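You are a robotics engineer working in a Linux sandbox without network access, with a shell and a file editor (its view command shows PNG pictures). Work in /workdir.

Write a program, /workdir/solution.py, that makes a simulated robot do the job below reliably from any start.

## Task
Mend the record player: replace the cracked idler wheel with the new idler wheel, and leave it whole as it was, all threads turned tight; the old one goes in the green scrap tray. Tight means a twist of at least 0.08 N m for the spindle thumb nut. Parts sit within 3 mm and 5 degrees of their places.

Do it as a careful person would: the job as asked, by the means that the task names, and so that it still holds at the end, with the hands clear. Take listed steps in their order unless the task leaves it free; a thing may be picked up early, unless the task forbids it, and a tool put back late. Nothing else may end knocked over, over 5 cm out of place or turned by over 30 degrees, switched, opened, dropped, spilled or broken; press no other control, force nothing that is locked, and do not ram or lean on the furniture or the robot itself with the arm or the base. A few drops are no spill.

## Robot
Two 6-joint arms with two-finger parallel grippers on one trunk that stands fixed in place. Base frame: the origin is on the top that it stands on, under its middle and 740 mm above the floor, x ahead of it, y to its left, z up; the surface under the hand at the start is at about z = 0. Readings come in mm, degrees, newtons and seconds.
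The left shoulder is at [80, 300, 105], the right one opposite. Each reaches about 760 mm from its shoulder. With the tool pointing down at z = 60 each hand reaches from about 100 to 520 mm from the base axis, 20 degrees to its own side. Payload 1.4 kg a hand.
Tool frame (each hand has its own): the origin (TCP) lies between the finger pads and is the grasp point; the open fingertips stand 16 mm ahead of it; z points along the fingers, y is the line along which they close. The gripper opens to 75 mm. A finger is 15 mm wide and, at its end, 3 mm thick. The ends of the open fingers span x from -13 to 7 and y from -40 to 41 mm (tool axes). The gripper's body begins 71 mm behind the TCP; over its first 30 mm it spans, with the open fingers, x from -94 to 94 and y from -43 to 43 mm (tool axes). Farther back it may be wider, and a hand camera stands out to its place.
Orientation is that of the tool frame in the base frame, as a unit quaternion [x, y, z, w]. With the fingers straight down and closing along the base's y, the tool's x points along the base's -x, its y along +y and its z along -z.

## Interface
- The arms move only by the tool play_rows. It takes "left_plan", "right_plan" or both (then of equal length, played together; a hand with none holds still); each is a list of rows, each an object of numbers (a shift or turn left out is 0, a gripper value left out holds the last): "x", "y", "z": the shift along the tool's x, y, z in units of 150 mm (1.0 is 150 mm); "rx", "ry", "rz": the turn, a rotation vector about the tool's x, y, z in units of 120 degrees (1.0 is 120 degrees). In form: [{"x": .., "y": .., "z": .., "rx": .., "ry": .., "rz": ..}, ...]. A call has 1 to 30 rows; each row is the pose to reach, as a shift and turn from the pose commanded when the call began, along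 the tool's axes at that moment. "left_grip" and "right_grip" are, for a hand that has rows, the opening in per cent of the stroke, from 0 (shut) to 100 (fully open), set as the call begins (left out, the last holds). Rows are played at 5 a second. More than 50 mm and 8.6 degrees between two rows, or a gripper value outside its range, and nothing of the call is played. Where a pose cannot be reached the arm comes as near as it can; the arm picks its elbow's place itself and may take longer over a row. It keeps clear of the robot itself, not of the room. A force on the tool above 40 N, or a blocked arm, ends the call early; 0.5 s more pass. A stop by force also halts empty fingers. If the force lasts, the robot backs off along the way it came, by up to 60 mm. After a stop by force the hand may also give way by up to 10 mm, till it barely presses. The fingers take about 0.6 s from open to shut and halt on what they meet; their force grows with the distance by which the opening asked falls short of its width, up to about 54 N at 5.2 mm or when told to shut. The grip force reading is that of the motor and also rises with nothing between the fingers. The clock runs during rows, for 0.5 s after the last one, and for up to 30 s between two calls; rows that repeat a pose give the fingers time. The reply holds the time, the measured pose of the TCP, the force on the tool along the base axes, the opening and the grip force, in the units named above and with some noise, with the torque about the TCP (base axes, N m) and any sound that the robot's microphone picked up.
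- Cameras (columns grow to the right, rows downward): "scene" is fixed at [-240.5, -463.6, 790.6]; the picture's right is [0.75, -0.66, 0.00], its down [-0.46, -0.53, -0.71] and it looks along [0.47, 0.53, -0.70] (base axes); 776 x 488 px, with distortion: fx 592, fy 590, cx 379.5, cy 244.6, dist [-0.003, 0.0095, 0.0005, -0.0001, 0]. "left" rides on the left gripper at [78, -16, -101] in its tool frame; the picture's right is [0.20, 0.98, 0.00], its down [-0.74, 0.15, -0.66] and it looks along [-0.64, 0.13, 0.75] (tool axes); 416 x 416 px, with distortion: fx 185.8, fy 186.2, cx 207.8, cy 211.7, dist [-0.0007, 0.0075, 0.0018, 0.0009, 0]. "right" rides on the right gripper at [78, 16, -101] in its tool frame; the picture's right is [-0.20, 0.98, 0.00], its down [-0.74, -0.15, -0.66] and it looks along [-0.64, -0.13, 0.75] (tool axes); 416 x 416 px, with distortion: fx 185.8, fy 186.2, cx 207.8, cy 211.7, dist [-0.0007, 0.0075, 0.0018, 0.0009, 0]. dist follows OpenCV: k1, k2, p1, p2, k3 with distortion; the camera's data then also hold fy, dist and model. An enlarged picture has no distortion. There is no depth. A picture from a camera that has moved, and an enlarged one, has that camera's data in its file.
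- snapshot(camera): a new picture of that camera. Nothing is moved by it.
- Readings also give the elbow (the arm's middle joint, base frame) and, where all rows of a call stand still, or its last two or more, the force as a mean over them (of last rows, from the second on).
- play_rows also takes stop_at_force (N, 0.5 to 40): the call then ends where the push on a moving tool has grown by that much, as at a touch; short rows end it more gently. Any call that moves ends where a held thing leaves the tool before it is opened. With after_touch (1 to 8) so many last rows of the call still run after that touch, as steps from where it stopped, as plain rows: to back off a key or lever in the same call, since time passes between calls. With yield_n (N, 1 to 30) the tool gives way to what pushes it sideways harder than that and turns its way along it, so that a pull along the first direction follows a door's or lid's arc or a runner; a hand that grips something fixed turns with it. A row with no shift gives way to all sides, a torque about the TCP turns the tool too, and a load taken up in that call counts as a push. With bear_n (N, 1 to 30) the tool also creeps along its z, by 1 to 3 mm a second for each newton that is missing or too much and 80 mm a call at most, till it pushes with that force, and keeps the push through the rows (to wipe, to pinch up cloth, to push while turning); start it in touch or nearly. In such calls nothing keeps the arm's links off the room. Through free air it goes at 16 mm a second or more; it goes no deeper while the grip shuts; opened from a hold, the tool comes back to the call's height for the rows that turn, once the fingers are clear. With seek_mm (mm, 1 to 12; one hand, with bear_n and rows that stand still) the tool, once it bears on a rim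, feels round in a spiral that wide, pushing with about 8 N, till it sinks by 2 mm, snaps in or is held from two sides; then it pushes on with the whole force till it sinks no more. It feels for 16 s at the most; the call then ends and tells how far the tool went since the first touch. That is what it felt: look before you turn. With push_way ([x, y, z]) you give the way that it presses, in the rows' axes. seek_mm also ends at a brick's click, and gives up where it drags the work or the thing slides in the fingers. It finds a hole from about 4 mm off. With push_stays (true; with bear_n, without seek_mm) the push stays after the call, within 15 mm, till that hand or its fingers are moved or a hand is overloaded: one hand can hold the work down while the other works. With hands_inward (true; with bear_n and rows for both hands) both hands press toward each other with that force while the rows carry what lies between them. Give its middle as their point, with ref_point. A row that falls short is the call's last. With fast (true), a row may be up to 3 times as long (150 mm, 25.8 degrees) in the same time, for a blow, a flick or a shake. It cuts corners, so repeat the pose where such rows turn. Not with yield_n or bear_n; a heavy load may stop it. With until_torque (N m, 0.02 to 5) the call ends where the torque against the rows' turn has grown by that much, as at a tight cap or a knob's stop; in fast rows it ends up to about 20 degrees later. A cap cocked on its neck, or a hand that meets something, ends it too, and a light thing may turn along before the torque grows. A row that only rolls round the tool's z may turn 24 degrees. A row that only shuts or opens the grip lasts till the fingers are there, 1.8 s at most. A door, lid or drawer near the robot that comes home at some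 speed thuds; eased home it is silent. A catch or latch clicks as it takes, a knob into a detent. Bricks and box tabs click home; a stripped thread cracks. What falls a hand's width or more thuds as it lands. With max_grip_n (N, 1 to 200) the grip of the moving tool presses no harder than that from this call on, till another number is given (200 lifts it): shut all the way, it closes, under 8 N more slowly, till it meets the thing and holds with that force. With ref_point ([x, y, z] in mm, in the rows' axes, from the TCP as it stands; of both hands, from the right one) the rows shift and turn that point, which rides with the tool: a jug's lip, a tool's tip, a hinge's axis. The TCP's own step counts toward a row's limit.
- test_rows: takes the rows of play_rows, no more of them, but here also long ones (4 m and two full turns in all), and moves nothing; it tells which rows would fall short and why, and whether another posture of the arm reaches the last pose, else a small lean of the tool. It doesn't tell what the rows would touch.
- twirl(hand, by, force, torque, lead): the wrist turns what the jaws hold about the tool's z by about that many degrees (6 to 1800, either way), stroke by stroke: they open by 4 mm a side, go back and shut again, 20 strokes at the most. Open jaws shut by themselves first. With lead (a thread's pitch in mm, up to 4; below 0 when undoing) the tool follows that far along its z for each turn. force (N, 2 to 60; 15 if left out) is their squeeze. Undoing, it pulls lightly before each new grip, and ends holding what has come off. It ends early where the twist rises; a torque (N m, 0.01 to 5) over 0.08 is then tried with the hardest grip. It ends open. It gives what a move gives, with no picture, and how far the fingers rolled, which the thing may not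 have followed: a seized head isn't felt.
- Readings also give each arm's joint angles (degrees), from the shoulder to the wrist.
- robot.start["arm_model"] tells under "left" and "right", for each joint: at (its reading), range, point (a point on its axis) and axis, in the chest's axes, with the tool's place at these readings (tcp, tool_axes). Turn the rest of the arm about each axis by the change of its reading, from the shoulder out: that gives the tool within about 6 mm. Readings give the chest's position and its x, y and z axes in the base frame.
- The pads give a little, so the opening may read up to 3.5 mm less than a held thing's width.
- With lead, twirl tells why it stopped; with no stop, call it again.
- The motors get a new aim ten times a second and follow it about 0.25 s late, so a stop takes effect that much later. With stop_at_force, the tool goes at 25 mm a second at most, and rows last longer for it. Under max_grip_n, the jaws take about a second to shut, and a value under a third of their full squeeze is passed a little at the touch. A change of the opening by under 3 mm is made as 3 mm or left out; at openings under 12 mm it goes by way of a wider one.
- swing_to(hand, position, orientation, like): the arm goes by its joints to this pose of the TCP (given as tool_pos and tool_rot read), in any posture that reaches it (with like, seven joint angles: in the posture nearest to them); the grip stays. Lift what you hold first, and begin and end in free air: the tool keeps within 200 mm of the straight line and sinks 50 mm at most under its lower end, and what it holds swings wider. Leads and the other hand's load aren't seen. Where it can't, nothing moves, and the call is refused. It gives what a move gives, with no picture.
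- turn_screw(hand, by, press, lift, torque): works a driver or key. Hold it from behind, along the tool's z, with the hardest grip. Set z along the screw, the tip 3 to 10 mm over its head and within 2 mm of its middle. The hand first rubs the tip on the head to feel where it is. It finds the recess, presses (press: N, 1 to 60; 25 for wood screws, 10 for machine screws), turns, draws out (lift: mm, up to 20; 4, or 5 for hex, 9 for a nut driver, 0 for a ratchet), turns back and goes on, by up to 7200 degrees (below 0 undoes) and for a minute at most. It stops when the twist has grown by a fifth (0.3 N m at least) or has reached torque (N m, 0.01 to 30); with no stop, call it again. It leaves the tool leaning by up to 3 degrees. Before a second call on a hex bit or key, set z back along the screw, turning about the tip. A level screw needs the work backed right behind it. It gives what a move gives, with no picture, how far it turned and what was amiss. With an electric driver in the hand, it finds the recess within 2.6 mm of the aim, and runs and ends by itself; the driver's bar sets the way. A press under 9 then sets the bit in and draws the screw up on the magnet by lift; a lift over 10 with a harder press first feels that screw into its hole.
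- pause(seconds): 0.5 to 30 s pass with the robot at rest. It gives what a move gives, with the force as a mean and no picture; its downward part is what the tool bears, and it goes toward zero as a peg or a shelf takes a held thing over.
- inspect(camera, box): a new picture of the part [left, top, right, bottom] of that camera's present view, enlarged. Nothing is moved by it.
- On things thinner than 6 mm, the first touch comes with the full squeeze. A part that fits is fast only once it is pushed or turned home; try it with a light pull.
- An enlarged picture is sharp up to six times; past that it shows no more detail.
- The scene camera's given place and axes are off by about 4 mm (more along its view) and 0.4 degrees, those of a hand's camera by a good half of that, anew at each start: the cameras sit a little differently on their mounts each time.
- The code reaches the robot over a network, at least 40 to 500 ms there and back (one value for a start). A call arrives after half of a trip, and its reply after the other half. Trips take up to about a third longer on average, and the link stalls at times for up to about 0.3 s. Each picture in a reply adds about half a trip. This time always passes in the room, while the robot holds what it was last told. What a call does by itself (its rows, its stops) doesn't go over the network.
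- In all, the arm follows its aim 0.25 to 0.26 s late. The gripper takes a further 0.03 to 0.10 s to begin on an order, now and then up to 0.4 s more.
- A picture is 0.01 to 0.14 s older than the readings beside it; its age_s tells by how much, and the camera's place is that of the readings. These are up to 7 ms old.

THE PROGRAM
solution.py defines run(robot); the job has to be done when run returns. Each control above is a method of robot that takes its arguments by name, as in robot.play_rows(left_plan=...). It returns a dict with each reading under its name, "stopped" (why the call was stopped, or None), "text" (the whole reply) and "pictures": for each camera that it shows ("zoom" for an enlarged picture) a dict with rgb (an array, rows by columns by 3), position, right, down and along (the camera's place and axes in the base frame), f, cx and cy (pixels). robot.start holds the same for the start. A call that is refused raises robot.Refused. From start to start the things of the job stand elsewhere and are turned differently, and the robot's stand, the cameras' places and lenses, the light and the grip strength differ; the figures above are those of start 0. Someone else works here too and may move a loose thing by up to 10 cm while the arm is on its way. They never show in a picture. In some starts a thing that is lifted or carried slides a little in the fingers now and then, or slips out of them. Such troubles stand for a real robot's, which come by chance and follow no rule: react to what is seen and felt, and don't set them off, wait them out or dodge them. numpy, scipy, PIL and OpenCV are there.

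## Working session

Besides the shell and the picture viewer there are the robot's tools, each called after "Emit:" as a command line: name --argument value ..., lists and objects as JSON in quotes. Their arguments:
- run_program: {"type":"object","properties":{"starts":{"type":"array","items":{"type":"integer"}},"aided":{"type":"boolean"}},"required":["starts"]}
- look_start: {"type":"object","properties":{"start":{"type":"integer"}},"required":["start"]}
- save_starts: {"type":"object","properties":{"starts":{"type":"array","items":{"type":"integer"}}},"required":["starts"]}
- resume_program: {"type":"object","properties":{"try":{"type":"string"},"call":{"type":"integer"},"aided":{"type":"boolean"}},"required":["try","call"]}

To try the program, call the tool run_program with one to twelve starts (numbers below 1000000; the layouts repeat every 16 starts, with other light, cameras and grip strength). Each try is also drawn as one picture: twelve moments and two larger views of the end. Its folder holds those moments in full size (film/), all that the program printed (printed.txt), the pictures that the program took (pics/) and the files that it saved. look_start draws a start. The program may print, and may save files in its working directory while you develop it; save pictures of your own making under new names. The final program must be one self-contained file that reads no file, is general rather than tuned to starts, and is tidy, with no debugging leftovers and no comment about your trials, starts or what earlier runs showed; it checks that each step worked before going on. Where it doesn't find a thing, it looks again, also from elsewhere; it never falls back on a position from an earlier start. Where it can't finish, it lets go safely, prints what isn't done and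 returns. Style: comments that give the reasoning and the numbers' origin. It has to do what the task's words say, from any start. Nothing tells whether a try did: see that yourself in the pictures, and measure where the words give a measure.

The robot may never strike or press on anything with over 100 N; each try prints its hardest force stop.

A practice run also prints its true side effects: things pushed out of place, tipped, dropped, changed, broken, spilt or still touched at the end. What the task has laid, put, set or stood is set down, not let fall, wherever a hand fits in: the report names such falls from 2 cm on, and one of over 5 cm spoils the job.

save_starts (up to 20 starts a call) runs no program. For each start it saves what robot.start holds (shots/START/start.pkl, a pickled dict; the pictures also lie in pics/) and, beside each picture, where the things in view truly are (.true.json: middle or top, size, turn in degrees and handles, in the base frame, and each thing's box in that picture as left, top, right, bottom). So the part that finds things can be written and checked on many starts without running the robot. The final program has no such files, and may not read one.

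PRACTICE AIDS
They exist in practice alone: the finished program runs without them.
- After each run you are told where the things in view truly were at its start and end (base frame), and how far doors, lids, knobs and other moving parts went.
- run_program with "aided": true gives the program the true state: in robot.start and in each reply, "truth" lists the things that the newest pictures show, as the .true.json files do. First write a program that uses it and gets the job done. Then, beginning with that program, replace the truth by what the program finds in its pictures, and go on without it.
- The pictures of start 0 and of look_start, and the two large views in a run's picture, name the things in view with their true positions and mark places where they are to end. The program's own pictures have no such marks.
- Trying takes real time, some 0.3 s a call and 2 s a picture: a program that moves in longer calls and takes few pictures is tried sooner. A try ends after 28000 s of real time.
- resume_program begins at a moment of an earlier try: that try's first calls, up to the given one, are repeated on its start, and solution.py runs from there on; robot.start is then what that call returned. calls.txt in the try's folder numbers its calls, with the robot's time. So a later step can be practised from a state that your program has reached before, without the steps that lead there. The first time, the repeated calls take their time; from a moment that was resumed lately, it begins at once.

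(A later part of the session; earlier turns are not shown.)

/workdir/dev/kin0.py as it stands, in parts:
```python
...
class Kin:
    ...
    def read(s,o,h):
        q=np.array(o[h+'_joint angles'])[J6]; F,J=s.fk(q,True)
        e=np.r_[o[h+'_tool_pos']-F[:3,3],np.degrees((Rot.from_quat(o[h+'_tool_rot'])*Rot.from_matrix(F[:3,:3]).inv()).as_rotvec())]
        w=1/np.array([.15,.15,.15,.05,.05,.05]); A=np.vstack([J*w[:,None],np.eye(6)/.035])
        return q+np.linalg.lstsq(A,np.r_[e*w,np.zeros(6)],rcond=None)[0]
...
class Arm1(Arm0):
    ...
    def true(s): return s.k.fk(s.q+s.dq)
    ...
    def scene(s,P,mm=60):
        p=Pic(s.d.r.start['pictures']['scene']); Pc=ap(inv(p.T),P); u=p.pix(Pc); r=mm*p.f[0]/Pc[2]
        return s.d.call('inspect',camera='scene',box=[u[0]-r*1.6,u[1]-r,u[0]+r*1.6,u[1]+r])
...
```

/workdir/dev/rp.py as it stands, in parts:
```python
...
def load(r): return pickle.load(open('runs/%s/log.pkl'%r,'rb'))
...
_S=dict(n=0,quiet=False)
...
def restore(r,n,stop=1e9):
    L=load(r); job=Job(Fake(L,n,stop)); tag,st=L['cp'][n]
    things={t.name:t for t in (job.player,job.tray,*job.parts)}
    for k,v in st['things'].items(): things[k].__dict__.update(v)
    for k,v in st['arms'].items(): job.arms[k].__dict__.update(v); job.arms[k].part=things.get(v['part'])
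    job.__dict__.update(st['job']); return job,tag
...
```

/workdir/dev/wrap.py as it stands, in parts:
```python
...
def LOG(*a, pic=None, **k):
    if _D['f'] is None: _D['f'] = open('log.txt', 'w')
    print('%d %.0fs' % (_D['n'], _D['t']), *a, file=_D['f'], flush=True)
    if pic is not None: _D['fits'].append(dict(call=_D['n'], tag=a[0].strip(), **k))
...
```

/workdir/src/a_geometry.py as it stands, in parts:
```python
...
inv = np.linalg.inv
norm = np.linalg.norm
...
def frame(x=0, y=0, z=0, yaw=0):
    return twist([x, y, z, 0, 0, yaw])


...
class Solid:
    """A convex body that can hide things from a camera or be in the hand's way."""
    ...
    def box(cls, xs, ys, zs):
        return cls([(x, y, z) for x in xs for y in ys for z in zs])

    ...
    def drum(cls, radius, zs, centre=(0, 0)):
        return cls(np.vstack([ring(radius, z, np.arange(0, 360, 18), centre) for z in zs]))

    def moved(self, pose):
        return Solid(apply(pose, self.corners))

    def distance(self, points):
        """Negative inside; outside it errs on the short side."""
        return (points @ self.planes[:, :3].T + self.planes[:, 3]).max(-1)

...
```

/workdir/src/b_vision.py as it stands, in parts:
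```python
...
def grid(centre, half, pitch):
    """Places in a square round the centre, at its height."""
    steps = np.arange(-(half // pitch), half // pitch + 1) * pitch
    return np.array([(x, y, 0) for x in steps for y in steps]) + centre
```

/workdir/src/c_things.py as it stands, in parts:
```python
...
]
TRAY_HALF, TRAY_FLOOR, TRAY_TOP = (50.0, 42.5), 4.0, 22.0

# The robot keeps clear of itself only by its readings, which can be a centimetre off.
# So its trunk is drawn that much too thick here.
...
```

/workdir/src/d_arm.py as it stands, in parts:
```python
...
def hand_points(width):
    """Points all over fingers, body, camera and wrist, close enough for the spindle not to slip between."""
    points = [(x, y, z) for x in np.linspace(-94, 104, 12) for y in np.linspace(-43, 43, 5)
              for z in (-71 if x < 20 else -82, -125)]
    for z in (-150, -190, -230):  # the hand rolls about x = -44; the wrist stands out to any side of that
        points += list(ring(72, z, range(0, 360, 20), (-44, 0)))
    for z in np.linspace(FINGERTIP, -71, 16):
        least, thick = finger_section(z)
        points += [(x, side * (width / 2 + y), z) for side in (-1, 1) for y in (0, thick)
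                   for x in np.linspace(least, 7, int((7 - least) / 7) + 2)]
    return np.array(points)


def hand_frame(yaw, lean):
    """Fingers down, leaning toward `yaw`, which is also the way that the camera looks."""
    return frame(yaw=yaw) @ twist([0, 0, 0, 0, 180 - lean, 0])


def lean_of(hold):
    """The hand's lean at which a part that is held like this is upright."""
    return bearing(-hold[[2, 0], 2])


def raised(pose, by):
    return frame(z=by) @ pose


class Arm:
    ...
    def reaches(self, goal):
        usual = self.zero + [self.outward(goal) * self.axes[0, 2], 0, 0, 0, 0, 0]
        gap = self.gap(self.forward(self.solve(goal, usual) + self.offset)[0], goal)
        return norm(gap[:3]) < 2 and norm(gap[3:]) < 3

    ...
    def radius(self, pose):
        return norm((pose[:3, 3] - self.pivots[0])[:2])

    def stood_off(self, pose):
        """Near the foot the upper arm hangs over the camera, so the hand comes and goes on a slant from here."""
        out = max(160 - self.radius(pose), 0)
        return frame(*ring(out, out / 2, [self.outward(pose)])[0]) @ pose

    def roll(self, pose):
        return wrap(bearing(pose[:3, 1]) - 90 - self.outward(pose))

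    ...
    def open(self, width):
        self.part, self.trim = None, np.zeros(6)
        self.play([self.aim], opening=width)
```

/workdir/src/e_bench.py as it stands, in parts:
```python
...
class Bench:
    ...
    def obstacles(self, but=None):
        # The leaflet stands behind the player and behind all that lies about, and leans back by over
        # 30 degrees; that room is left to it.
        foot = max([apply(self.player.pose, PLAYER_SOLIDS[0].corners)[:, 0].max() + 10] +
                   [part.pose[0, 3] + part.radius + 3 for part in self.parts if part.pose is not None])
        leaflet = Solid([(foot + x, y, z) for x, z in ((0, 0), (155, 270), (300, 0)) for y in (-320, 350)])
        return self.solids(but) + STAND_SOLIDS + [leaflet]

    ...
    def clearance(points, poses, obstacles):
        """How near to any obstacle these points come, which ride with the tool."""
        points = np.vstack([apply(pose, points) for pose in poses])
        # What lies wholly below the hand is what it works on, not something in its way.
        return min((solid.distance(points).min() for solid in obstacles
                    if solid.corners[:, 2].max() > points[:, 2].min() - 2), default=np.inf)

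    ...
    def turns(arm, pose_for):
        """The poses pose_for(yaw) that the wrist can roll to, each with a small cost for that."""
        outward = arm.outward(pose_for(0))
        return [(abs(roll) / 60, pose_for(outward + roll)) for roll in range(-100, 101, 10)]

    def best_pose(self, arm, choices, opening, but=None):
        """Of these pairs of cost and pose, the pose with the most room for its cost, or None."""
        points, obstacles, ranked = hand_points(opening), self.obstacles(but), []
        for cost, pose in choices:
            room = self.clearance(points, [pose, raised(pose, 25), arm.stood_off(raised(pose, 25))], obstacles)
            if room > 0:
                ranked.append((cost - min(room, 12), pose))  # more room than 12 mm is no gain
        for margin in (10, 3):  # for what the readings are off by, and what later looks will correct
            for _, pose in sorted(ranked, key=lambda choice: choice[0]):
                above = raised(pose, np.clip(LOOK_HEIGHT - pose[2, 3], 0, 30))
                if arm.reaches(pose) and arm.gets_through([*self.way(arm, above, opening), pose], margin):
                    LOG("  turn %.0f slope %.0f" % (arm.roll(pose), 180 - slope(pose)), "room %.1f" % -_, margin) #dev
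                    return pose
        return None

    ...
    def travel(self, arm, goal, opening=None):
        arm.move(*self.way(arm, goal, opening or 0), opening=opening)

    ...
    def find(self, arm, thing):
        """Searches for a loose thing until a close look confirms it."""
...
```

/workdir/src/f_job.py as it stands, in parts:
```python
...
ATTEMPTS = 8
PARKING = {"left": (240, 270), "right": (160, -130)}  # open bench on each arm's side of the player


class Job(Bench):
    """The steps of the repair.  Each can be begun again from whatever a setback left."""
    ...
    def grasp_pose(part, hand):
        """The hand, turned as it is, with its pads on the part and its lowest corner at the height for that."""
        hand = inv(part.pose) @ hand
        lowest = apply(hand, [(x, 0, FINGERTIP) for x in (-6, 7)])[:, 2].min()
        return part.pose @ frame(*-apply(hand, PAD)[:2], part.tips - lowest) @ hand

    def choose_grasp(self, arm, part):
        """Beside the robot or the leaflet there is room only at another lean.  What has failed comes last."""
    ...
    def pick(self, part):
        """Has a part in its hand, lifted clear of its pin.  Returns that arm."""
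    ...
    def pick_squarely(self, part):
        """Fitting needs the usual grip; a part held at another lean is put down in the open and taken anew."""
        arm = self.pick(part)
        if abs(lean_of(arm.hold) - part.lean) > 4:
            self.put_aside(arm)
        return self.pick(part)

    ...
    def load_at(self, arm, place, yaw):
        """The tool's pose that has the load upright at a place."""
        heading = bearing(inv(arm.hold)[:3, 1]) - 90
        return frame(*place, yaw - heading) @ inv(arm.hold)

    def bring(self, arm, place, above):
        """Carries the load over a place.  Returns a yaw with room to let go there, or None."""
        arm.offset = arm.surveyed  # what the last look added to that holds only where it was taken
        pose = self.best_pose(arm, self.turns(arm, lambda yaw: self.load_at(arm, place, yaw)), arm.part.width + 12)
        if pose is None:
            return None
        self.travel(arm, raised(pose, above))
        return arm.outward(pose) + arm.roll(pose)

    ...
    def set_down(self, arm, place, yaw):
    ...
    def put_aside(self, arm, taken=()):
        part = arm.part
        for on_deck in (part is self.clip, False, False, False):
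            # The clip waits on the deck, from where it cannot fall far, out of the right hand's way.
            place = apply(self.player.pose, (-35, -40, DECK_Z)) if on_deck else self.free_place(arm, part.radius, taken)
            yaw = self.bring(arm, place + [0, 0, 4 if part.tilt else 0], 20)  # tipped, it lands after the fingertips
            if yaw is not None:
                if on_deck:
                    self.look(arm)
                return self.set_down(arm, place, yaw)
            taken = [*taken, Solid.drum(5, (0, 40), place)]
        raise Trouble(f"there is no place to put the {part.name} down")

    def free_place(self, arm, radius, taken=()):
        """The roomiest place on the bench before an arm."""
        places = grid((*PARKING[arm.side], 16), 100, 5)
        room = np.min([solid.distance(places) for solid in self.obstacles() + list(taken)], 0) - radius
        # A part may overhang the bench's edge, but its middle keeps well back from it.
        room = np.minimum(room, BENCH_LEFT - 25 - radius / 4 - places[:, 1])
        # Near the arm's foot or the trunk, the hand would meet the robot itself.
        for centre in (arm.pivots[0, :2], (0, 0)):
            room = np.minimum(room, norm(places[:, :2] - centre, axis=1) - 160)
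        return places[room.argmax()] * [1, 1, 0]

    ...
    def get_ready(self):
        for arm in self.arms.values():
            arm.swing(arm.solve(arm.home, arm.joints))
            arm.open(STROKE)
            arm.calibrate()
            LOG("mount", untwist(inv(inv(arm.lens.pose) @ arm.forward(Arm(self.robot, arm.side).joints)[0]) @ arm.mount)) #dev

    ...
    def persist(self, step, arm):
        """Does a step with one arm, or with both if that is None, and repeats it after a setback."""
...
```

```bash
cd /workdir; cp -r src src_053; python3 - <<'E'
import json,glob
for t in json.load(open(glob.glob('shots/13/**/*scene.true.json',recursive=True)[0]))['things']: print(t['name'],t['centre'],t['size'],t.get('foot_top_z'))
E
cat > dev/t30.py <<'E'
exec(open('/workdir/dev/rp.py').read())
_S['quiet']=True
for s in range(126,138):
    r='044_start%d'%s; L=load(r); n=[k for k,v in L['cp'].items() if v[0]==6][0]
    job,tag=restore(r,n); arm=job.arms['right']; arm.offset=arm.surveyed; w=job.new_wheel
    arm.gets_through=lambda *a:True
    w.pose=None
    out=''
    for keep in (160,145,130):
        places = grid((*PARKING[arm.side], 16), 100, 5)
        room = np.min([solid.distance(places) for solid in job.obstacles()], 0) - 20
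        room = np.minimum(room, norm(places[:, :2] - arm.pivots[0,:2], axis=1) - keep)
        room = np.minimum(room, norm(places[:, :2], axis=1) - 160)
        p=places[room.argmax()]*[1,1,0]; w.pose=frame(*p); h=job.choose_grasp(arm,w)
        out+='  | %4d %4d r%3d room%3d roll%4d lean%3d'%(*p[:2],arm.radius(w.pose),room.max(),arm.roll(h),round(lean_of(inv(h)@w.pose))); w.pose=None
    print(s%16,out)
E
python3 dev/t30.py; ls runs/053*/film
```

```text
portable record player [214.0, 34.0, 56.0] [250.0, 200.0, 112.0] [0.0, 112.0]
new idler wheel [135.0, -194.0, 5.0] [40.0, 40.0, 10.0] [0.0, 10.0]
turntable platter [216.0, 66.0, 82.0] [157.0, 157.0, 40.0] [62.0, 102.0]
spindle thumb nut [216.0, 66.0, 108.0] [25.0, 25.0, 11.0] [103.0, 114.0]
14   |  165 -125 r204 room 42 roll  61 lean 10  |  160 -135 r192 room 47 roll   0 lean 10  |  155 -145 r181 room 51 roll   0 lean 10
15   |  150 -125 r196 room 33 roll  91 lean 10  |  145 -135 r185 room 38 roll -70 lean 10  |  140 -145 r174 room 41 roll   0 lean 10
0   |  150 -125 r196 room 35 roll  20 lean 10  |  145 -135 r185 room 38 roll   0 lean 10  |  140 -145 r174 room 41 roll   0 lean 10
1   |  145 -130 r190 room 30 roll -19 lean 15  |  145 -140 r181 room 36 roll  61 lean 10  |  145 -150 r172 room 42 roll  61 lean 10
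2   |  160 -125 r201 room 41 roll   0 lean 10  |  155 -135 r190 room 45 roll   0 lean 10  |  150 -145 r179 room 48 roll   0 lean 10
3   |  155 -125 r199 room 37 roll   0 lean 10  |  150 -135 r187 room 41 roll   0 lean 10  |  145 -145 r176 room 45 roll   0 lean 10
4   |  155 -125 r199 room 39 roll   0 lean 10  |  155 -135 r190 room 43 roll   0 lean 10  |  150 -145 r179 room 48 roll   0 lean 10
5   |  155 -120 r203 room 35 roll -59 lean 10  |  150 -135 r187 room 40 roll   0 lean 10  |  145 -145 r176 room 45 roll   0 lean 10
6   |  140 -130 r187 room 27 roll 101 lean 10  |  140 -140 r178 room 33 roll 101 lean 10  |  135 -145 r172 room 38 roll  -9 lean 10
7   |  170 -150 r186 room 26 roll-100 lean 10  |  165 -155 r179 room 34 roll-100 lean 10  |  160 -165 r168 room 38 roll   0 lean 10
8   |  155 -135 r190 room 29 roll  31 lean 20  |  145 -140 r181 room 34 roll  31 lean 15  |  140 -150 r170 room 40 roll -49 lean 10
9   |  155 -125 r199 room 39 roll 101 lean 10  |  155 -135 r190 room 45 roll  61 lean 10  |  150 -145 r179 room 48 roll  -9 lean 10
00_369s.png
01_389s.png
02_411s.png
03_460s.png
04_487s.png
05_515s.png
06_543s.png
07_572s.png
08_603s.png
09_672s.png
10_708s.png
11_717s.pngTraceback (most recent call last):
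  File "<stdin>", line 2, in <module>
KeyError: 'centre'
```

```bash
cd /workdir && python3 - <<'E'
import pickle,glob,cv2,numpy as np
L=pickle.load(open(glob.glob('runs/053*/log.pkl')[0],'rb'))
for i in range(205,232):
    n,k,o=L['calls'][i]
    if n in('play_rows',): print(i,n,o['right_tool_pos'],o['right_wrist_force'],o['right_wrist_torque'],o['right_joint angles'])
E
```

```text
206 play_rows [133.6, -272.6, 45.1] [2.0, 0.0, -0.4] [0.04, 0.08, -0.04] [-4.9, 2.1, 0.0, 137.3, 73.0, 81.1, 10.5]
208 play_rows [130.6, -272.4, 30.4] [0.7, 1.5, 0.5] [0.06, 0.03, 0.0] [-4.9, 4.2, 0.0, 139.5, 69.1, 81.2, 10.7]
210 play_rows [130.2, -272.4, 18.2] [0.6, 0.9, 4.0] [-0.13, -0.2, 0.14] [-4.9, 6.9, 0.0, 140.7, 65.7, 81.3, 10.8]
212 play_rows [131.0, -272.1, 17.8] [-0.2, 0.1, 4.7] [-0.18, -0.26, 0.1] [-4.6, 7.0, 0.0, 140.5, 65.6, 81.2, 10.9]
214 play_rows [132.5, -272.2, 17.6] [1.4, 0.4, 3.8] [-0.18, -0.33, 0.1] [-4.6, 7.2, 0.0, 140.3, 65.6, 81.3, 11.0]
216 play_rows [132.5, -272.6, 17.3] [1.1, -0.3, 3.6] [-0.01, -0.04, 0.03] [-4.7, 7.2, 0.0, 140.3, 65.5, 81.5, 11.3]
218 play_rows [136.1, -272.6, 31.4] [-0.7, -0.4, -2.5] [-0.01, -0.07, -0.01] [-4.6, 4.4, 0.0, 138.4, 69.3, 81.4, 11.3]
220 play_rows [132.8, -130.8, 36.2] [0.2, -0.4, 1.9] [-0.05, 0.0, 0.05] [31.1, 5.4, 0.0, 134.6, 60.2, 61.9, 48.4]
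222 play_rows [133.5, -131.3, 31.4] [0.6, 1.0, 10.6] [-0.84, -0.96, 0.19] [30.8, 6.2, 0.0, 135.2, 59.0, 61.8, 48.3]
223 play_rows [133.9, -130.9, 29.9] [0.4, 2.3, 23.1] [-1.72, -2.04, 0.36] [30.7, 7.1, 0.0, 134.9, 59.0, 61.8, 48.5]
224 play_rows [133.5, -131.0, 32.5] [0.2, 1.1, 4.4] [-0.39, -0.52, 0.11] [30.8, 6.9, 0.0, 134.6, 59.8, 61.8, 48.6]
225 play_rows [133.4, -131.1, 32.8] [-0.4, -0.3, 1.9] [-0.04, -0.32, -0.09] [30.8, 6.8, 0.0, 134.6, 60.0, 61.8, 48.6]
226 play_rows [135.1, -129.9, 63.1] [-0.1, 0.6, -1.4] [0.06, -0.06, 0.03] [30.8, 2.3, 0.0, 130.8, 67.3, 61.8, 48.6]
228 play_rows [120.8, -125.6, 155.0] [1.4, 2.3, 2.1] [-0.03, 0.06, -0.01] [69.8, -12.1, 0.0, 108.0, 80.7, 89.0, 0.5]
```

```bash
cd /workdir && python3 - <<'E'
import glob
def sub(f,a,b):
    s=open(f).read(); assert s.count(a)==1,(f,a,s.count(a)); open(f,'w').write(s.replace(a,b))
d=glob.glob('src/d_*.py')[0]
sub(d,'''for z in (-71 if x < 20 else -82, -125)]''','''for z in (np.interp(x, (-94, 14, 32), (-58, -71, -82)), -125)]''')
E
cat > dev/t31.py <<'E'
exec(open('/workdir/dev/rp.py').read())
_S['quiet']=True
runs=['044_start%d'%s for s in range(126,138)]+['049_start141','030_start123','030_start124']
for r in runs:
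    L=load(r); n=[k for k,v in L['cp'].items() if v[0]==6][0]
    job,tag=restore(r,n); arm=job.arms['right']; arm.offset=arm.surveyed; w=job.new_wheel
    arm.gets_through=lambda *a:True
    w.pose=frame(125,-270,0); h=job.grasp_pose(w,hand_frame(0,-35)); arm.part=w; arm.hold=inv(h)@w.pose; w.pose=None
    out=''; taken=[]
    for k in range(6):
        places = grid((160,-160, 16), 100, 5)
        room = np.min([solid.distance(places) for solid in job.obstacles()+taken], 0) - 20
        room = np.minimum(room, norm(places[:, :2] - arm.pivots[0,:2], axis=1) - 125)
        room = np.minimum(room, norm(places[:, :2], axis=1) - 160)
        p=places[room.argmax()]*[1,1,0]
        pts=hand_points(52); ob=job.obstacles()
        c=[(job.clearance(pts,[pose,raised(pose,25)],ob),arm.roll(pose)) for _,pose in job.turns(arm,lambda yaw: job.load_at(arm,p,yaw)) if arm.reaches(pose)]
        out+=' |%4d %4d: %3d@%4d'%(*p[:2],*max(c))
        taken.append(Solid.drum(5,(0,40),p))
    print('%2d'%(int(r[9:])%16),out)
E
python3 dev/t31.py
```

```text
14  | 155 -150:   3@  46 | 180 -200:  20@  75 | 165  -95:   0@ -99 | 105 -155:  19@  94 | 260 -260:  31@ -98 | 215 -260:  29@ -98
15  | 140 -150:   1@ -89 | 150 -105:   0@ -99 |  95 -155:  28@  94 | 160 -195:   7@  95 | 200 -260:  24@ -98 | 245 -260:  26@ -98
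 0  | 140 -150:   0@ -59 | 160 -100:   0@ -89 |  95 -155:  28@  94 | 160 -195:   7@  95 | 205  -95:   0@ -79 | 245 -100:   0@ -99
 1  | 140 -150:   0@ -89 | 170 -195:   7@  95 | 260 -260:  33@ -98 | 210 -260:  31@ -98 |  95 -155:  28@  94 | 145 -105:  -9@ -99
 2  | 150 -150:   0@ -89 | 170  -95:   0@ -60 | 175 -200:  16@  75 | 260  -75:   0@ -99 | 100 -155:  24@  94 | 215  -80:   0@ -59
 3  | 145 -150:   1@ -59 | 165  -95:   0@ -79 | 165 -195:   8@  95 |  95 -155:  28@  94 | 220  -95:   0@ -99 | 260 -100: -22@ -99
 4  | 150 -150:   0@ -50 | 165  -95:   0@ -79 | 175 -200:  12@  95 | 100 -155:  24@  94 | 260 -260:  30@ -98 | 215 -260:  28@ -98
 5  | 145 -145:   1@ -59 | 165 -190:   6@  95 | 165 -100:   0@ -79 |  95 -155:  28@  94 | 195 -260:  22@ -97 | 235 -260:  23@ -98
 6  | 135 -150:   0@ -79 | 160 -190:   5@  95 |  90 -155:  33@  94 | 145 -105: -11@ -99 | 195 -260:  23@ -97 | 240 -260:  25@ -98
 7  | 155 -165:   0@ -79 | 105 -155:  19@  94 | 175 -210:  17@  95 | 135 -120:   0@ -99 | 185 -135:   0@ -99 | 195 -260:  21@ -97
 8  | 140 -150:   1@ -59 |  95 -155:  28@  94 | 160 -195:   7@  95 | 170 -120:   0@ -99 | 195 -260:  19@ -97 | 235 -260:  20@ -98
 9  | 150 -150:   0@ -59 | 175 -200:  16@  75 | 160 -100:  -7@ -99 | 100 -155:  24@  94 | 185 -130:   0@ -69 | 185 -240:   8@  95
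13  | 150 -160:   0@ -99 | 100 -155:  19@  94 | 170 -200:   0@ -59 | 175 -130:   0@ -79 | 195 -260:  19@ -97 |  60 -160:  44@  94
11  | 155 -150:   1@ -50 | 180 -200:   6@  95 | 105 -155:  19@  94 | 185 -110:   0@ -89 | 260 -260:  33@ -98 | 210 -260:  30@ -98
12  | 150 -150:   2@  46 | 260 -260:  36@ -98 | 175 -200:  16@  75 | 100 -155:  24@  94 | 210 -260:  34@ -98 | 175 -110:   0@ -99
```

```bash
cd /workdir && python3 - <<'E'
import glob
def sub(f,a,b):
    s=open(f).read(); assert s.count(a)==1,(f,a,s.count(a)); open(f,'w').write(s.replace(a,b))
c=glob.glob('src/c_*.py')[0]
sub(c,'''TRAY_HALF, TRAY_FLOOR, TRAY_TOP = (50.0, 42.5), 4.0, 22.0
''','''TRAY_HALF, TRAY_FLOOR, TRAY_TOP = (50.0, 42.5), 4.0, 22.0
TRAY_BLOCK = Solid.box(*((-half, half) for half in TRAY_HALF), (-TRAY_TOP, TRAY_TOP))
''')
e='src/e_bench.py'
sub(e,'''        for cost, pose in choices:
            room = self.clearance(points, [pose, raised(pose, 25), arm.stood_off(raised(pose, 25))], obstacles)
''','''        # The tray's thin walls could slip between the hand's points, so from outside it counts as a block.
        blocks = [] if self.tray.pose is None else [TRAY_BLOCK.moved(self.tray.pose)]
        for cost, pose in choices:
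            beside = [block for block in blocks if block.distance(pose[:3, 3] * [1, 1, 0]) > 0]
            room = self.clearance(points, [pose, raised(pose, 25), arm.stood_off(raised(pose, 25))], obstacles + beside)
''')
f='src/f_job.py'
sub(f,"for on_deck in (part is self.clip, False, False, False):","for on_deck in [part is self.clip] + [False] * 7:")
sub(f,'''        for centre in (arm.pivots[0, :2], (0, 0)):
            room = np.minimum(room, norm(places[:, :2] - centre, axis=1) - 160)
''','''        for centre, least in ((arm.pivots[0, :2], 125 + radius / 2), ((0, 0), 160)):
            room = np.minimum(room, norm(places[:, :2] - centre, axis=1) - least)
''')
E
cat > dev/t31.py <<'E'
exec(open('/workdir/dev/rp.py').read())
_S['quiet']=True
runs=['044_start%d'%s for s in range(126,138)]+['049_start141','030_start123','030_start124']
for r in runs:
    L=load(r); n=[k for k,v in L['cp'].items() if v[0]==6][0]
    job,tag=restore(r,n); arm=job.arms['right']; arm.offset=arm.surveyed; w=job.new_wheel
    arm.gets_through=lambda *a:True
    job.travel=lambda *a:None
    out=''
    for lean in (0,-20,-30,-38):
        w.pose=frame(125,-270,0); h=job.grasp_pose(w,hand_frame(0,lean)); arm.part=w; arm.hold=inv(h)@w.pose; w.pose=None
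        def sd(arm,p,yaw):
            global out
            pose=job.load_at(arm,p,yaw); room=job.clearance(hand_points(52),[pose],job.obstacles()+[TRAY_BLOCK.moved(job.tray.pose)])
            w.pose=frame(*p); arm.part=None; g=job.choose_grasp(arm,w)
            out+=' |%4d %4d %3d@%4d >%3d'%(*p[:2],room,arm.roll(pose),round(lean_of(inv(g)@w.pose)) if g is not None else 99)
        job.set_down=sd
        try: job.put_aside(arm)
        except Trouble: out+=' | none'
    print('%2d'%(int(r[9:])%16),out)
E
python3 dev/t31.py
```

```text
14  | 155 -140  13@  40 > 10 | 155 -140  13@  57 > 10 | 155 -140   1@  47 > 10 | 155 -140   0@  46 > 10
15  | 140 -145  16@ -70 > 10 | 140 -145  16@  97 > 10 | 165 -185  14@  96 > 10 |  95 -150  25@  94 > 10
 0  | 145 -140  12@  20 > 10 | 145 -140  16@  97 > 10 | 145 -140   0@ -69 > 10 | 100 -150  20@  94 > 10
 1  | 145 -145  12@  60 > 10 | 145 -145  16@  97 > 10 | 145 -145   0@ -69 > 10 | 100 -150  20@  94 > 10
 2  | 155 -140  16@   0 > 10 | 155 -140  14@  97 > 10 | 155 -140   0@ -50 > 10 | 180 -195  11@  75 > 10
 3  | 150 -140  13@   0 > 10 | 150 -140  16@  97 > 10 | 150 -140   0@ -69 > 10 | 105 -150  15@  94 > 10
 4  | 150 -140  17@   0 > 10 | 150 -140  16@  97 > 10 | 150 -140   0@ -50 > 10 | 105 -150  15@  94 > 10
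 5  | 145 -145  12@  10 > 10 | 145 -145  16@  97 > 10 | 145 -145   0@ -59 > 10 | 100 -150  20@  94 > 10
 6  | 135 -145  12@  40 > 10 | 135 -145  12@  47 > 10 | 135 -145   0@ -69 > 10 |  95 -150  25@  94 > 10
 7  | 160 -160  12@ -50 > 10 | 160 -160  12@  97 > 10 | 160 -160   2@  96 > 10 | 110 -150  11@  94 > 10
 8  | 145 -145  11@ -60 > 10 | 145 -145   6@ -60 > 10 | 100 -150  21@  95 > 10 | 100 -150  20@  94 > 10
 9  | 155 -140  18@  60 > 10 | 155 -140  14@  97 > 10 | 155 -140   0@ -69 > 10 | 175 -185   4@  65 > 10
13  | 150 -155  11@ -80 > 10 | 150 -155   6@ -59 > 10 | 105 -150  12@  95 > 25 | 105 -150  13@  94 > 25
11  | 160 -145  13@ -29 > 10 | 160 -145   9@ -50 > 10 | 160 -145   0@ -50 > 10 | 185 -195   2@  95 > 10
12  | 150 -140  12@   0 > 10 | 150 -140  12@  57 > 10 | 150 -140   1@  47 > 10 | 175 -185   2@  65 > 10
```

```bash
cd /workdir && python3 - <<'E'
def sub(f,a,b):
    s=open(f).read(); assert s.count(a)==1,(f,a,s.count(a)); open(f,'w').write(s.replace(a,b))
e='src/e_bench.py'
sub(e,'''def best_pose(self, arm, choices, opening, but=None):''','''def best_pose(self, arm, choices, opening, but=None, least=0):''')
sub(e,'''            if room > 0:
''','''            if room > least:
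''')
f='src/f_job.py'
sub(f,'''    def bring(self, arm, place, above):
        """Carries the load over a place.  Returns a yaw with room to let go there, or None."""''','''    def bring(self, arm, place, above, room=0):
        """Carries the load over a place.  Returns a yaw with that much room to let go there, or None."""''')
sub(f,'''        pose = self.best_pose(arm, self.turns(arm, lambda yaw: self.load_at(arm, place, yaw)), arm.part.width + 12)
''','''        choices = self.turns(arm, lambda yaw: self.load_at(arm, place, yaw))
        pose = self.best_pose(arm, choices, arm.part.width + 12, least=room)
''')
sub(f,'''            yaw = self.bring(arm, place + [0, 0, 4 if part.tilt else 0], 20)  # tipped, it lands after the fingertips
''','''            # A tipped part lands after the fingertips.  With places to choose from, a tight one is passed over.
            yaw = self.bring(arm, place + [0, 0, 4 if part.tilt else 0], 20, room=5)
''')
sub(f,'''        for centre, least in ((arm.pivots[0, :2], 125 + radius / 2), ((0, 0), 160)):
''','''        for centre, least in ((arm.pivots[0, :2], OFF_FOOT[arm.side]), ((0, 0), 160)):
''')
sub(f,'''  # open bench on each arm's side of the player
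''','''  # open bench on each arm's side of the player
OFF_FOOT = {"left": 160, "right": 135}  # the tray leaves the right arm little of it farther from its foot
''')
E
python3 dev/t31.py
cat > dev/x15.py <<'E'
# the right hand lays the new wheel by its own foot, goes home, and has to fetch it again
def _run(robot):
    job=Job(robot); job.get_ready(); job.persist(job.survey,None); arm=job.arms['right']; w=job.new_wheel
    job.find(arm,job.tray)
    def truth():
        o=job.robot.snapshot(camera='scene'); T=[t['centre'] for t in o.get('truth',[]) if 'new idler' in t['name']]
        LOG("  truth",T,[(t['name'][:5],t['centre'][:2]) for t in o.get('truth',[]) if 'tray' in t['name'] or 'ring' in t['name']]); return np.array(T[0]) if T else None
    def steep(arm,part):
        return job.best_pose(arm,job.turns(arm,lambda yaw: job.grasp_pose(part,hand_frame(yaw,-30))),part.opening,but=part,least=5)
    stage=np.array([185,-272.,0])
    def fetch(arm):
        job.pick_squarely(w); LOG('FETCHED lean %.0f'%lean_of(arm.hold)); yaw=job.bring(arm,stage,20); job.set_down(arm,stage,yaw)
    def lay(place):
        def step(arm):
            job.choose_grasp=steep
            try: job.pick(w)
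            finally: del job.choose_grasp
            for out in (0,4,8,12,16,24):
                p=np.array([place[0]+out,place[1],0.]); yaw=job.bring(arm,p,20)
                if yaw is not None: break
            job.set_down(arm,p,yaw); LOG('LAID',p); job.travel(arm,arm.home); truth()
        return step
    job.persist(fetch,arm); job.travel(arm,arm.home); t=truth(); d=(stage-t)[:2] if t is not None else 0
    for place in [(130,-270),(130,-302)]:
        job.persist(lay(np.array(place)+d),arm)
        job.persist(fetch,arm); job.travel(arm,arm.home); truth()
    print('done')
E
sh dev/mk.sh - - x15.py
```

```text
14  | 155 -140  13@  40 > 10 | 155 -140  13@  57 > 10 | 180 -190  13@  66 > 10 | 180 -190  12@  65 > 10
15  | 140 -145  16@ -70 > 10 | 140 -145  16@  97 > 10 | 165 -185  14@  96 > 10 |  95 -150  25@  94 > 10
 0  | 145 -140  12@  20 > 10 | 145 -140  16@  97 > 10 | 100 -150  21@  95 > 10 | 100 -150  20@  94 > 10
 1  | 145 -145  12@  60 > 10 | 145 -145  16@  97 > 10 | 170 -185  14@  86 > 10 | 100 -150  20@  94 > 10
 2  | 155 -140  16@   0 > 10 | 155 -140  14@  97 > 10 | 180 -195  13@  76 > 10 | 180 -195  11@  75 > 10
 3  | 150 -140  13@   0 > 10 | 150 -140  16@  97 > 10 | 105 -150  16@  95 > 10 | 105 -150  15@  94 > 10
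 4  | 150 -140  17@   0 > 10 | 150 -140  16@  97 > 10 | 175 -185  15@  86 > 10 | 105 -150  15@  94 > 10
 5  | 145 -145  12@  10 > 10 | 145 -145  16@  97 > 10 | 100 -150  21@  95 > 10 | 100 -150  20@  94 > 10
 6  | 135 -145  12@  40 > 10 | 135 -145  12@  47 > 10 | 165 -180  14@  96 > 10 |  95 -150  25@  94 > 10
 7  | 160 -160  12@ -50 > 10 | 160 -160  12@  97 > 10 | 110 -150  12@  95 > 10 | 110 -150  11@  94 > 10
 8  | 145 -145  11@ -60 > 10 | 145 -145   6@ -60 > 10 | 100 -150  21@  95 > 10 | 100 -150  20@  94 > 10
 9  | 155 -140  18@  60 > 10 | 155 -140  14@  97 > 10 | 175 -185  17@  76 > 10 | 105 -150  15@  94 > 10
13  | 150 -155  11@ -80 > 10 | 150 -155   6@ -59 > 10 | 105 -150  12@  95 > 25 | 105 -150  13@  94 > 25
11  | 160 -145  13@ -29 > 10 | 160 -145   9@ -50 > 10 | 110 -150  12@  95 > 10 | 110 -150  11@  94 > 10
12  | 150 -140  12@   0 > 10 | 150 -140  12@  57 > 10 | 175 -185  14@  76 > 10 | 105 -150  15@  94 > 10
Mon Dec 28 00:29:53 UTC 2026
```

Emit:
run_program --starts '[141,102,126,148,144]' --aided true

```text
start 141: the program ran to its end; ended at 580 s after 892 calls; force stops 0; side effects: none; picture: runs/054_start141/film.png
truly, at the start (base frame, mm): portable record player middle [214.0, 34.0, 56.0], turned -87.0 degrees; new idler wheel middle [135.0, -194.0, 5.0], turned -125.0 degrees; turntable platter middle [216.0, 66.0, 82.0], turned -87.0 degrees; spindle thumb nut middle [216.0, 66.0, 108.0], turned -87.0 degrees; scrap top [263.0, -175.0, 4.0], turned -90.0 degrees; tent card middle [428.0, -400.0, 25.0], turned -90.0 degrees; green scrap tray middle [263.0, -175.0, 11.0], turned -90.0 degrees; finished oil lamp middle [448.0, -520.0, 111.0], turned -120.0 degrees; shade ring middle [208.0, -390.0, 5.0], turned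 -70.0 degrees; leaflet middle [495.0, -19.0, 133.0], turned -82.0 degrees; china lamp font middle [178.0, -580.0, 48.0], turned -90.0 degrees; lamp burner middle [81.0, -446.0, 20.0], turned 50.0 degrees
truly, at the end (base frame, mm): portable record player middle [214.0, 34.0, 56.0], turned -87.0 degrees; new idler wheel middle [135.0, -303.0, 5.0], turned -51.0 degrees; turntable platter middle [216.0, 66.0, 82.0], turned -87.0 degrees; spindle thumb nut middle [216.0, 66.0, 108.0], turned -87.0 degrees; scrap top [263.0, -175.0, 4.0], turned -90.0 degrees; shade ring middle [204.0, -385.0, 5.0], turned -70.0 degrees; green scrap tray middle [263.0, -175.0, 11.0], turned -90.0 degrees; tent card middle [428.0, -400.0, 25.0], turned -90.0 degrees; lamp burner middle [81.0, -446.0, 20.0], turned 50.0 degrees; finished oil lamp middle [448.0, -520.0, 111.0], turned -120.0 degrees; china lamp font middle [178.0, -580.0, 48.0], turned -90.0 degrees; leaflet middle [495.0, -19.0, 133.0], turned -82.0 degrees
ersist(fetch,arm); job.travel(arm,arm.home); truth()
    ~~~~~~~~~~~^^^^^^^^^^^
  File "solution.py", line 1672, in persist
    raise Trouble(reason)
<run_path>.Trouble: the new wheel is out of reach

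start 102: the program ran to its end; ended at 513 s after 639 calls; force stops 0; side effects: none; picture: runs/054_start102/film.png
truly, at the start (base frame, mm): portable record player middle [270.0, 41.0, 56.0], turned -77.0 degrees; new idler wheel middle [157.0, -227.0, 5.0], turned -75.0 degrees; turntable platter middle [267.0, 73.0, 82.0], turned -77.0 degrees; spindle thumb nut middle [267.0, 73.0, 108.0], turned -77.0 degrees; scrap top [263.0, -175.0, 4.0], turned -90.0 degrees; tent card middle [428.0, -400.0, 25.0], turned -90.0 degrees; green scrap tray middle [263.0, -175.0, 11.0], turned -90.0 degrees; finished oil lamp middle [448.0, -520.0, 111.0], turned -120.0 degrees; shade ring middle [208.0, -390.0, 5.0], turned -70.0 degrees; leaflet middle [517.0, 42.0, 133.0], turned -90.0 degrees
truly, at the end (base frame, mm): portable record player middle [270.0, 41.0, 56.0], turned -77.0 degrees; new idler wheel middle [196.0, -272.0, 5.0], turned -154.0 degrees; turntable platter middle [267.0, 73.0, 82.0], turned -77.0 degrees; spindle thumb nut middle [267.0, 73.0, 108.0], turned -77.0 degrees; scrap top [263.0, -175.0, 4.0], turned -90.0 degrees; green scrap tray middle [263.0, -175.0, 11.0], turned -90.0 degrees; shade ring middle [202.0, -402.0, 5.0], turned -71.0 degrees; tent card middle [428.0, -400.0, 25.0], turned -90.0 degrees; finished oil lamp middle [448.0, -520.0, 111.0], turned -120.0 degrees; leaflet middle [517.0, 42.0, 133.0], turned -90.0 degrees
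done

start 126: the program ran to its end; ended at 343 s after 414 calls; force stops 0; side effects: none; picture: runs/054_start126/film.png
truly, at the start (base frame, mm): portable record player middle [235.0, 74.0, 56.0], turned -59.0 degrees; new idler wheel middle [109.0, -171.0, 5.0], turned -93.0 degrees; turntable platter middle [222.0, 103.0, 82.0], turned -59.0 degrees; spindle thumb nut middle [222.0, 103.0, 108.0], turned -59.0 degrees; scrap top [263.0, -175.0, 4.0], turned -90.0 degrees; tent card middle [428.0, -400.0, 25.0], turned -90.0 degrees; green scrap tray middle [263.0, -175.0, 11.0], turned -90.0 degrees; finished oil lamp middle [448.0, -520.0, 111.0], turned -120.0 degrees; shade ring middle [208.0, -390.0, 5.0], turned -70.0 degrees; leaflet middle [507.0, 21.0, 133.0], turned -90.0 degrees; china lamp font middle [178.0, -580.0, 48.0], turned -90.0 degrees; lamp burner middle [81.0, -446.0, 20.0], turned 50.0 degrees
truly, at the end (base frame, mm): portable record player middle [235.0, 74.0, 56.0], turned -59.0 degrees; new idler wheel middle [170.0, -274.0, 5.0], turned 35.0 degrees; turntable platter middle [222.0, 103.0, 82.0], turned -59.0 degrees; spindle thumb nut middle [222.0, 103.0, 108.0], turned -59.0 degrees; scrap top [263.0, -175.0, 4.0], turned -90.0 degrees; shade ring middle [209.0, -381.0, 5.0], turned -70.0 degrees; green scrap tray middle [263.0, -175.0, 11.0], turned -90.0 degrees; tent card middle [428.0, -400.0, 25.0], turned -90.0 degrees; lamp burner middle [81.0, -446.0, 20.0], turned 50.0 degrees; china lamp font middle [178.0, -580.0, 48.0], turned -90.0 degrees; finished oil lamp middle [448.0, -520.0, 111.0], turned -120.0 degrees; leaflet middle [507.0, 21.0, 133.0], turned -90.0 degrees
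done

start 148: the program ran to its end; ended at 400 s after 425 calls; force stops 0; side effects: none; picture: runs/054_start148/film.png
truly, at the start (base frame, mm): portable record player middle [249.0, 72.0, 56.0], turned -103.0 degrees; new idler wheel middle [152.0, -244.0, 5.0], turned -78.0 degrees; turntable platter middle [260.0, 103.0, 82.0], turned -103.0 degrees; spindle thumb nut middle [260.0, 103.0, 108.0], turned -103.0 degrees; scrap top [263.0, -175.0, 4.0], turned -90.0 degrees; tent card middle [428.0, -400.0, 25.0], turned -90.0 degrees; green scrap tray middle [263.0, -175.0, 11.0], turned -90.0 degrees; finished oil lamp middle [448.0, -520.0, 111.0], turned -120.0 degrees; shade ring middle [208.0, -390.0, 5.0], turned -70.0 degrees; leaflet middle [501.0, -5.0, 133.0], turned -91.0 degrees; china lamp font middle [178.0, -580.0, 48.0], turned -90.0 degrees; lamp burner middle [81.0, -446.0, 20.0], turned 50.0 degrees
truly, at the end (base frame, mm): portable record player middle [249.0, 72.0, 56.0], turned -103.0 degrees; new idler wheel middle [178.0, -275.0, 5.0], turned 86.0 degrees; turntable platter middle [260.0, 103.0, 82.0], turned -103.0 degrees; scrap top [263.0, -175.0, 4.0], turned -90.0 degrees; shade ring middle [208.0, -390.0, 5.0], turned -70.0 degrees; green scrap tray middle [263.0, -175.0, 11.0], turned -90.0 degrees; tent card middle [428.0, -400.0, 25.0], turned -90.0 degrees; lamp burner middle [81.0, -446.0, 20.0], turned 50.0 degrees; finished oil lamp middle [448.0, -520.0, 111.0], turned -120.0 degrees; china lamp font middle [178.0, -580.0, 48.0], turned -90.0 degrees; leaflet middle [501.0, -5.0, 133.0], turned -91.0 degrees
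done

start 144: the program ran to its end; ended at 187 s after 235 calls; force stops 0; side effects: rp idler is still touched; picture: runs/054_start144/film.png
truly, at the start (base frame, mm): portable record player middle [259.0, 67.0, 56.0], turned -96.0 degrees; new idler wheel middle [135.0, -215.0, 5.0], turned -92.0 degrees; turntable platter middle [266.0, 98.0, 82.0], turned -96.0 degrees; spindle thumb nut middle [266.0, 98.0, 108.0], turned -96.0 degrees; scrap top [263.0, -175.0, 4.0], turned -90.0 degrees; tent card middle [428.0, -400.0, 25.0], turned -90.0 degrees; green scrap tray middle [263.0, -175.0, 11.0], turned -90.0 degrees; finished oil lamp middle [448.0, -520.0, 111.0], turned -120.0 degrees; shade ring middle [208.0, -390.0, 5.0], turned -70.0 degrees; leaflet middle [521.0, 51.0, 133.0], turned -92.0 degrees
truly, at the end (base frame, mm): portable record player middle [259.0, 67.0, 56.0], turned -96.0 degrees; new idler wheel middle [140.0, -273.0, 18.0], turned -102.0 degrees; turntable platter middle [266.0, 98.0, 82.0], turned -96.0 degrees; spindle thumb nut middle [266.0, 98.0, 108.0], turned -96.0 degrees; scrap top [263.0, -175.0, 4.0], turned -90.0 degrees; shade ring middle [209.0, -385.0, 5.0], turned -70.0 degrees; green scrap tray middle [263.0, -175.0, 11.0], turned -90.0 degrees; lamp burner middle [81.0, -446.0, 20.0], turned 50.0 degrees; china lamp font middle [178.0, -580.0, 48.0], turned -90.0 degrees; tent card middle [428.0, -400.0, 25.0], turned -90.0 degrees; leaflet middle [521.0, 51.0, 133.0], turned -92.0 degrees; finished oil lamp middle [448.0, -520.0, 111.0], turned -120.0 degrees
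  ~~~~~~~~~~~~~~^^^^^
  File "solution.py", line 1402, in put_aside
    raise Trouble(f"there is no place to put the {part.name} down")
<run_path>.Trouble: there is no place to put the new wheel down
```

```bash
cd /workdir; for r in runs/054*; do echo "== $r"; grep "LAID\|FETCHED\|truth\|found new\|SETBACK\|Error\|Trouble\|turn.*slope [23]" $r/log.txt | cut -c1-120 | head -28; done
```

```text
== runs/054_start102
38 60s   found new wheel [ 144.43 -229.38    0.  ] slope 0.0
102 104s   found new wheel [ 134.36 -148.41    0.  ] slope 0.0
114 121s FETCHED lean 10
124 136s   truth [[196.0, -271.0, 5.0]] [('shade', [208.0, -390.0]), ('green', [263.0, -175.0])]
128 138s   found new wheel [ 183.12 -271.56    0.  ] slope 0.0
129 138s   turn -39 slope 30 room 11.3 10
151 152s   turn -39 slope 30 room 1.2 3
158 166s LAID [ 123. -271.    0.]
160 170s   truth [[135.0, -270.0, 5.0]] [('shade', [208.0, -390.0]), ('green', [263.0, -175.0])]
164 173s   found new wheel [ 122.1  -270.97    0.  ] slope 0.0
165 173s   turn -39 slope 38 room -2.1 10
177 189s SETBACK the hand does not get to the new wheel
185 200s   found new wheel [ 122.34 -271.51    0.  ] slope 0.0
186 200s   turn -38 slope 38 room -7.1 10
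198 217s SETBACK the hand does not get to the new wheel
206 228s   found new wheel [ 122.18 -270.75    0.  ] slope 0.0
225 228s   turn -39 slope 38 room -12.0 10
241 252s   turn 74 slope 38 room 10.7 10
259 282s   found new wheel [  64.85 -159.79    0.  ] slope 0.0
309 308s FETCHED lean -0
319 324s   truth [[196.0, -271.0, 5.0]] [('green', [263.0, -175.0]), ('shade', [202.0, -403.0])]
323 326s   found new wheel [ 182.55 -271.78    0.  ] slope 0.0
324 326s   turn -39 slope 30 room 11.3 10
389 342s   turn -46 slope 30 room 1.6 3
396 367s LAID [ 127. -303.    0.]
398 371s   truth [[138.0, -302.0, 5.0]] [('shade', [202.0, -403.0]), ('green', [263.0, -175.0])]
402 375s   found new wheel [ 124.72 -303.96    0.  ] slope 0.0
488 375s SETBACK the new wheel is out of reach
== runs/054_start126
33 52s   found new wheel [ 122.71 -175.82    0.  ] slope 0.0
43 67s FETCHED lean 10
80 90s   truth [[167.0, -275.0, 5.0]] [('shade', [208.0, -390.0]), ('green', [263.0, -175.0])]
84 92s   found new wheel [ 180.07 -275.3     0.  ] slope 0.0
85 92s   turn -20 slope 30 room 11.7 10
95 106s   turn -39 slope 30 room 11.0 10
102 116s LAID [ 148. -267.    0.]
104 120s   truth [[129.0, -267.0, 5.0]] [('shade', [208.0, -390.0]), ('green', [263.0, -175.0])]
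108 122s   found new wheel [ 141.65 -268.92    0.  ] slope 0.0
133 122s   turn -29 slope 30 room -1.3 10
143 145s   turn 67 slope 30 room 10.8 10
154 164s   found new wheel [ 174.49 -198.62    0.  ] slope 0.0
164 178s FETCHED lean 10
201 199s   truth [[167.0, -274.0, 5.0]] [('shade', [208.0, -390.0]), ('green', [263.0, -175.0])]
205 202s   found new wheel [ 179.75 -273.48    0.  ] slope 0.0
206 202s   turn -29 slope 30 room 11.5 10
219 215s   turn -28 slope 30 room 11.5 10
226 226s LAID [ 148. -299.    0.]
228 230s   truth [[128.0, -298.0, 5.0]] [('shade', [208.0, -390.0]), ('green', [263.0, -175.0])]
232 233s   found new wheel [ 141.58 -296.41    0.  ] slope 0.0
338 233s   turn -19 slope 38 room -0.9 3
354 285s   turn 66 slope 38 room 10.8 10
365 305s   found new wheel [ 175.69 -201.63    0.  ] slope 0.0
377 322s FETCHED lean 10
414 343s   truth [[170.0, -274.0, 5.0]] [('shade', [209.0, -381.0]), ('green', [263.0, -175.0])]
== runs/054_start141
33 52s   found new wheel [ 123.47 -198.64    0.  ] slope 0.0
67 84s   found new wheel [ 147.1  -158.66    0.  ] slope 0.0
77 99s FETCHED lean 9
89 115s   truth [[194.0, -267.0, 5.0]] [('shade', [208.0, -390.0]), ('green', [263.0, -175.0])]
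93 117s   found new wheel [ 180.26 -271.7     0.  ] slope 0.0
94 117s   turn -49 slope 30 room 11.1 10
96 123s SETBACK the new wheel is not where it was
104 133s   found new wheel [ 258.98 -298.67    0.  ] slope 0.0
105 133s   turn -68 slope 30 room 10.8 10
126 147s   turn -39 slope 30 room 2.3 3
133 163s LAID [ 121. -275.    0.]
135 167s   truth [[131.0, -272.0, 5.0]] [('shade', [208.0, -390.0]), ('green', [263.0, -175.0])]
139 170s   found new wheel [ 118.37 -273.82    0.  ] slope 0.0
166 170s   turn -38 slope 35 room -7.3 3
185 197s   turn 85 slope 35 room 10.5 3
197 226s   found new wheel [  69.73 -155.37    0.  ] slope 0.0
243 250s FETCHED lean -0
253 266s   truth [[194.0, -268.0, 5.0]] [('shade', [210.0, -382.0]), ('green', [263.0, -175.0])]
257 269s   found new wheel [ 180.45 -273.12    0.  ] slope 0.0
258 269s   turn -39 slope 30 room 11.3 10
301 284s   turn -47 slope 30 room -0.6 3
308 303s LAID [ 125. -307.    0.]
310 308s   truth [[135.0, -303.0, 5.0]] [('shade', [210.0, -382.0]), ('green', [263.0, -175.0])]
314 311s   found new wheel [ 121.13 -305.8     0.  ] slope 0.0
384 311s SETBACK the new wheel is out of reach
392 339s   found new wheel [ 121.99 -304.38    0.  ] slope 0.0
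430 339s   turn -36 slope 38 room -4.8 3
442 367s SETBACK the hand does not get to the new wheel
== runs/054_start144
38 56s   found new wheel [ 120.56 -220.62    0.  ] slope 0.0
102 92s   found new wheel [ 145.14 -148.44    0.  ] slope 0.0
117 108s FETCHED lean 10
127 122s   truth [[200.0, -267.0, 5.0]] [('green', [263.0, -175.0]), ('shade', [208.0, -390.0])]
131 123s   found new wheel [ 180.45 -274.59    0.  ] slope 0.0
132 123s   turn -48 slope 30 room 11.2 10
202 139s   turn -48 slope 30 room 0.4 3
209 158s LAID [ 123. -275.    0.]
211 162s   truth [[140.0, -271.0, 5.0]] [('green', [263.0, -175.0]), ('shade', [208.0, -390.0])]
215 165s   found new wheel [ 120.59 -275.87    0.  ] slope 0.0
218 165s   turn -47 slope 38 room -7.3 10
    job.persist(fetch,arm); job.travel(arm,arm.home); truth()
    job.pick_squarely(w); LOG('FETCHED lean %.0f'%lean_of(arm.hold)); yaw=job.bring(arm,stage,20); job.set_down(arm,stag
    raise Trouble(f"there is no place to put the {part.name} down")
<run_path>.Trouble: there is no place to put the new wheel down
== runs/054_start148
33 54s   found new wheel [ 151.1  -244.07    0.  ] slope 0.0
166 117s   found new wheel [ 147.75 -145.84    0.  ] slope 0.0
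179 132s FETCHED lean 10
189 148s   truth [[177.0, -275.0, 5.0]] [('shade', [208.0, -390.0]), ('green', [263.0, -175.0])]
193 150s   found new wheel [ 176.14 -273.51    0.  ] slope 0.0
194 150s   turn -29 slope 30 room 11.5 10
214 170s   turn -29 slope 30 room 8.6 10
221 183s LAID [ 138. -267.    0.]
223 186s   truth [[131.0, -270.0, 5.0]] [('shade', [208.0, -390.0]), ('green', [263.0, -175.0])]
227 189s   found new wheel [ 129.59 -268.62    0.  ] slope 0.0
234 189s   turn -30 slope 30 room -4.4 10
250 214s   turn 77 slope 30 room 10.7 10
261 234s   found new wheel [ 165.7  -190.22    0.  ] slope 0.0
271 249s FETCHED lean 10
281 264s   truth [[177.0, -275.0, 5.0]] [('shade', [208.0, -390.0]), ('green', [263.0, -175.0])]
285 266s   found new wheel [ 176.7  -272.94    0.  ] slope 0.0
286 266s   turn -29 slope 30 room 11.5 10
306 282s   turn -37 slope 30 room 2.4 10
313 296s LAID [ 138. -299.    0.]
315 300s   truth [[130.0, -300.0, 5.0]] [('shade', [208.0, -390.0]), ('green', [263.0, -175.0])]
319 303s   found new wheel [ 129.84 -295.31    0.  ] slope 0.0
372 303s   turn -28 slope 35 room -0.5 3
387 338s   turn 96 slope 35 room 3.5 3
399 363s   found new wheel [ 178.98 -225.41    0.  ] slope 0.0
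415 384s FETCHED lean 10
425 399s   truth [[178.0, -275.0, 5.0]] [('shade', [208.0, -390.0]), ('green', [263.0, -175.0])]
```

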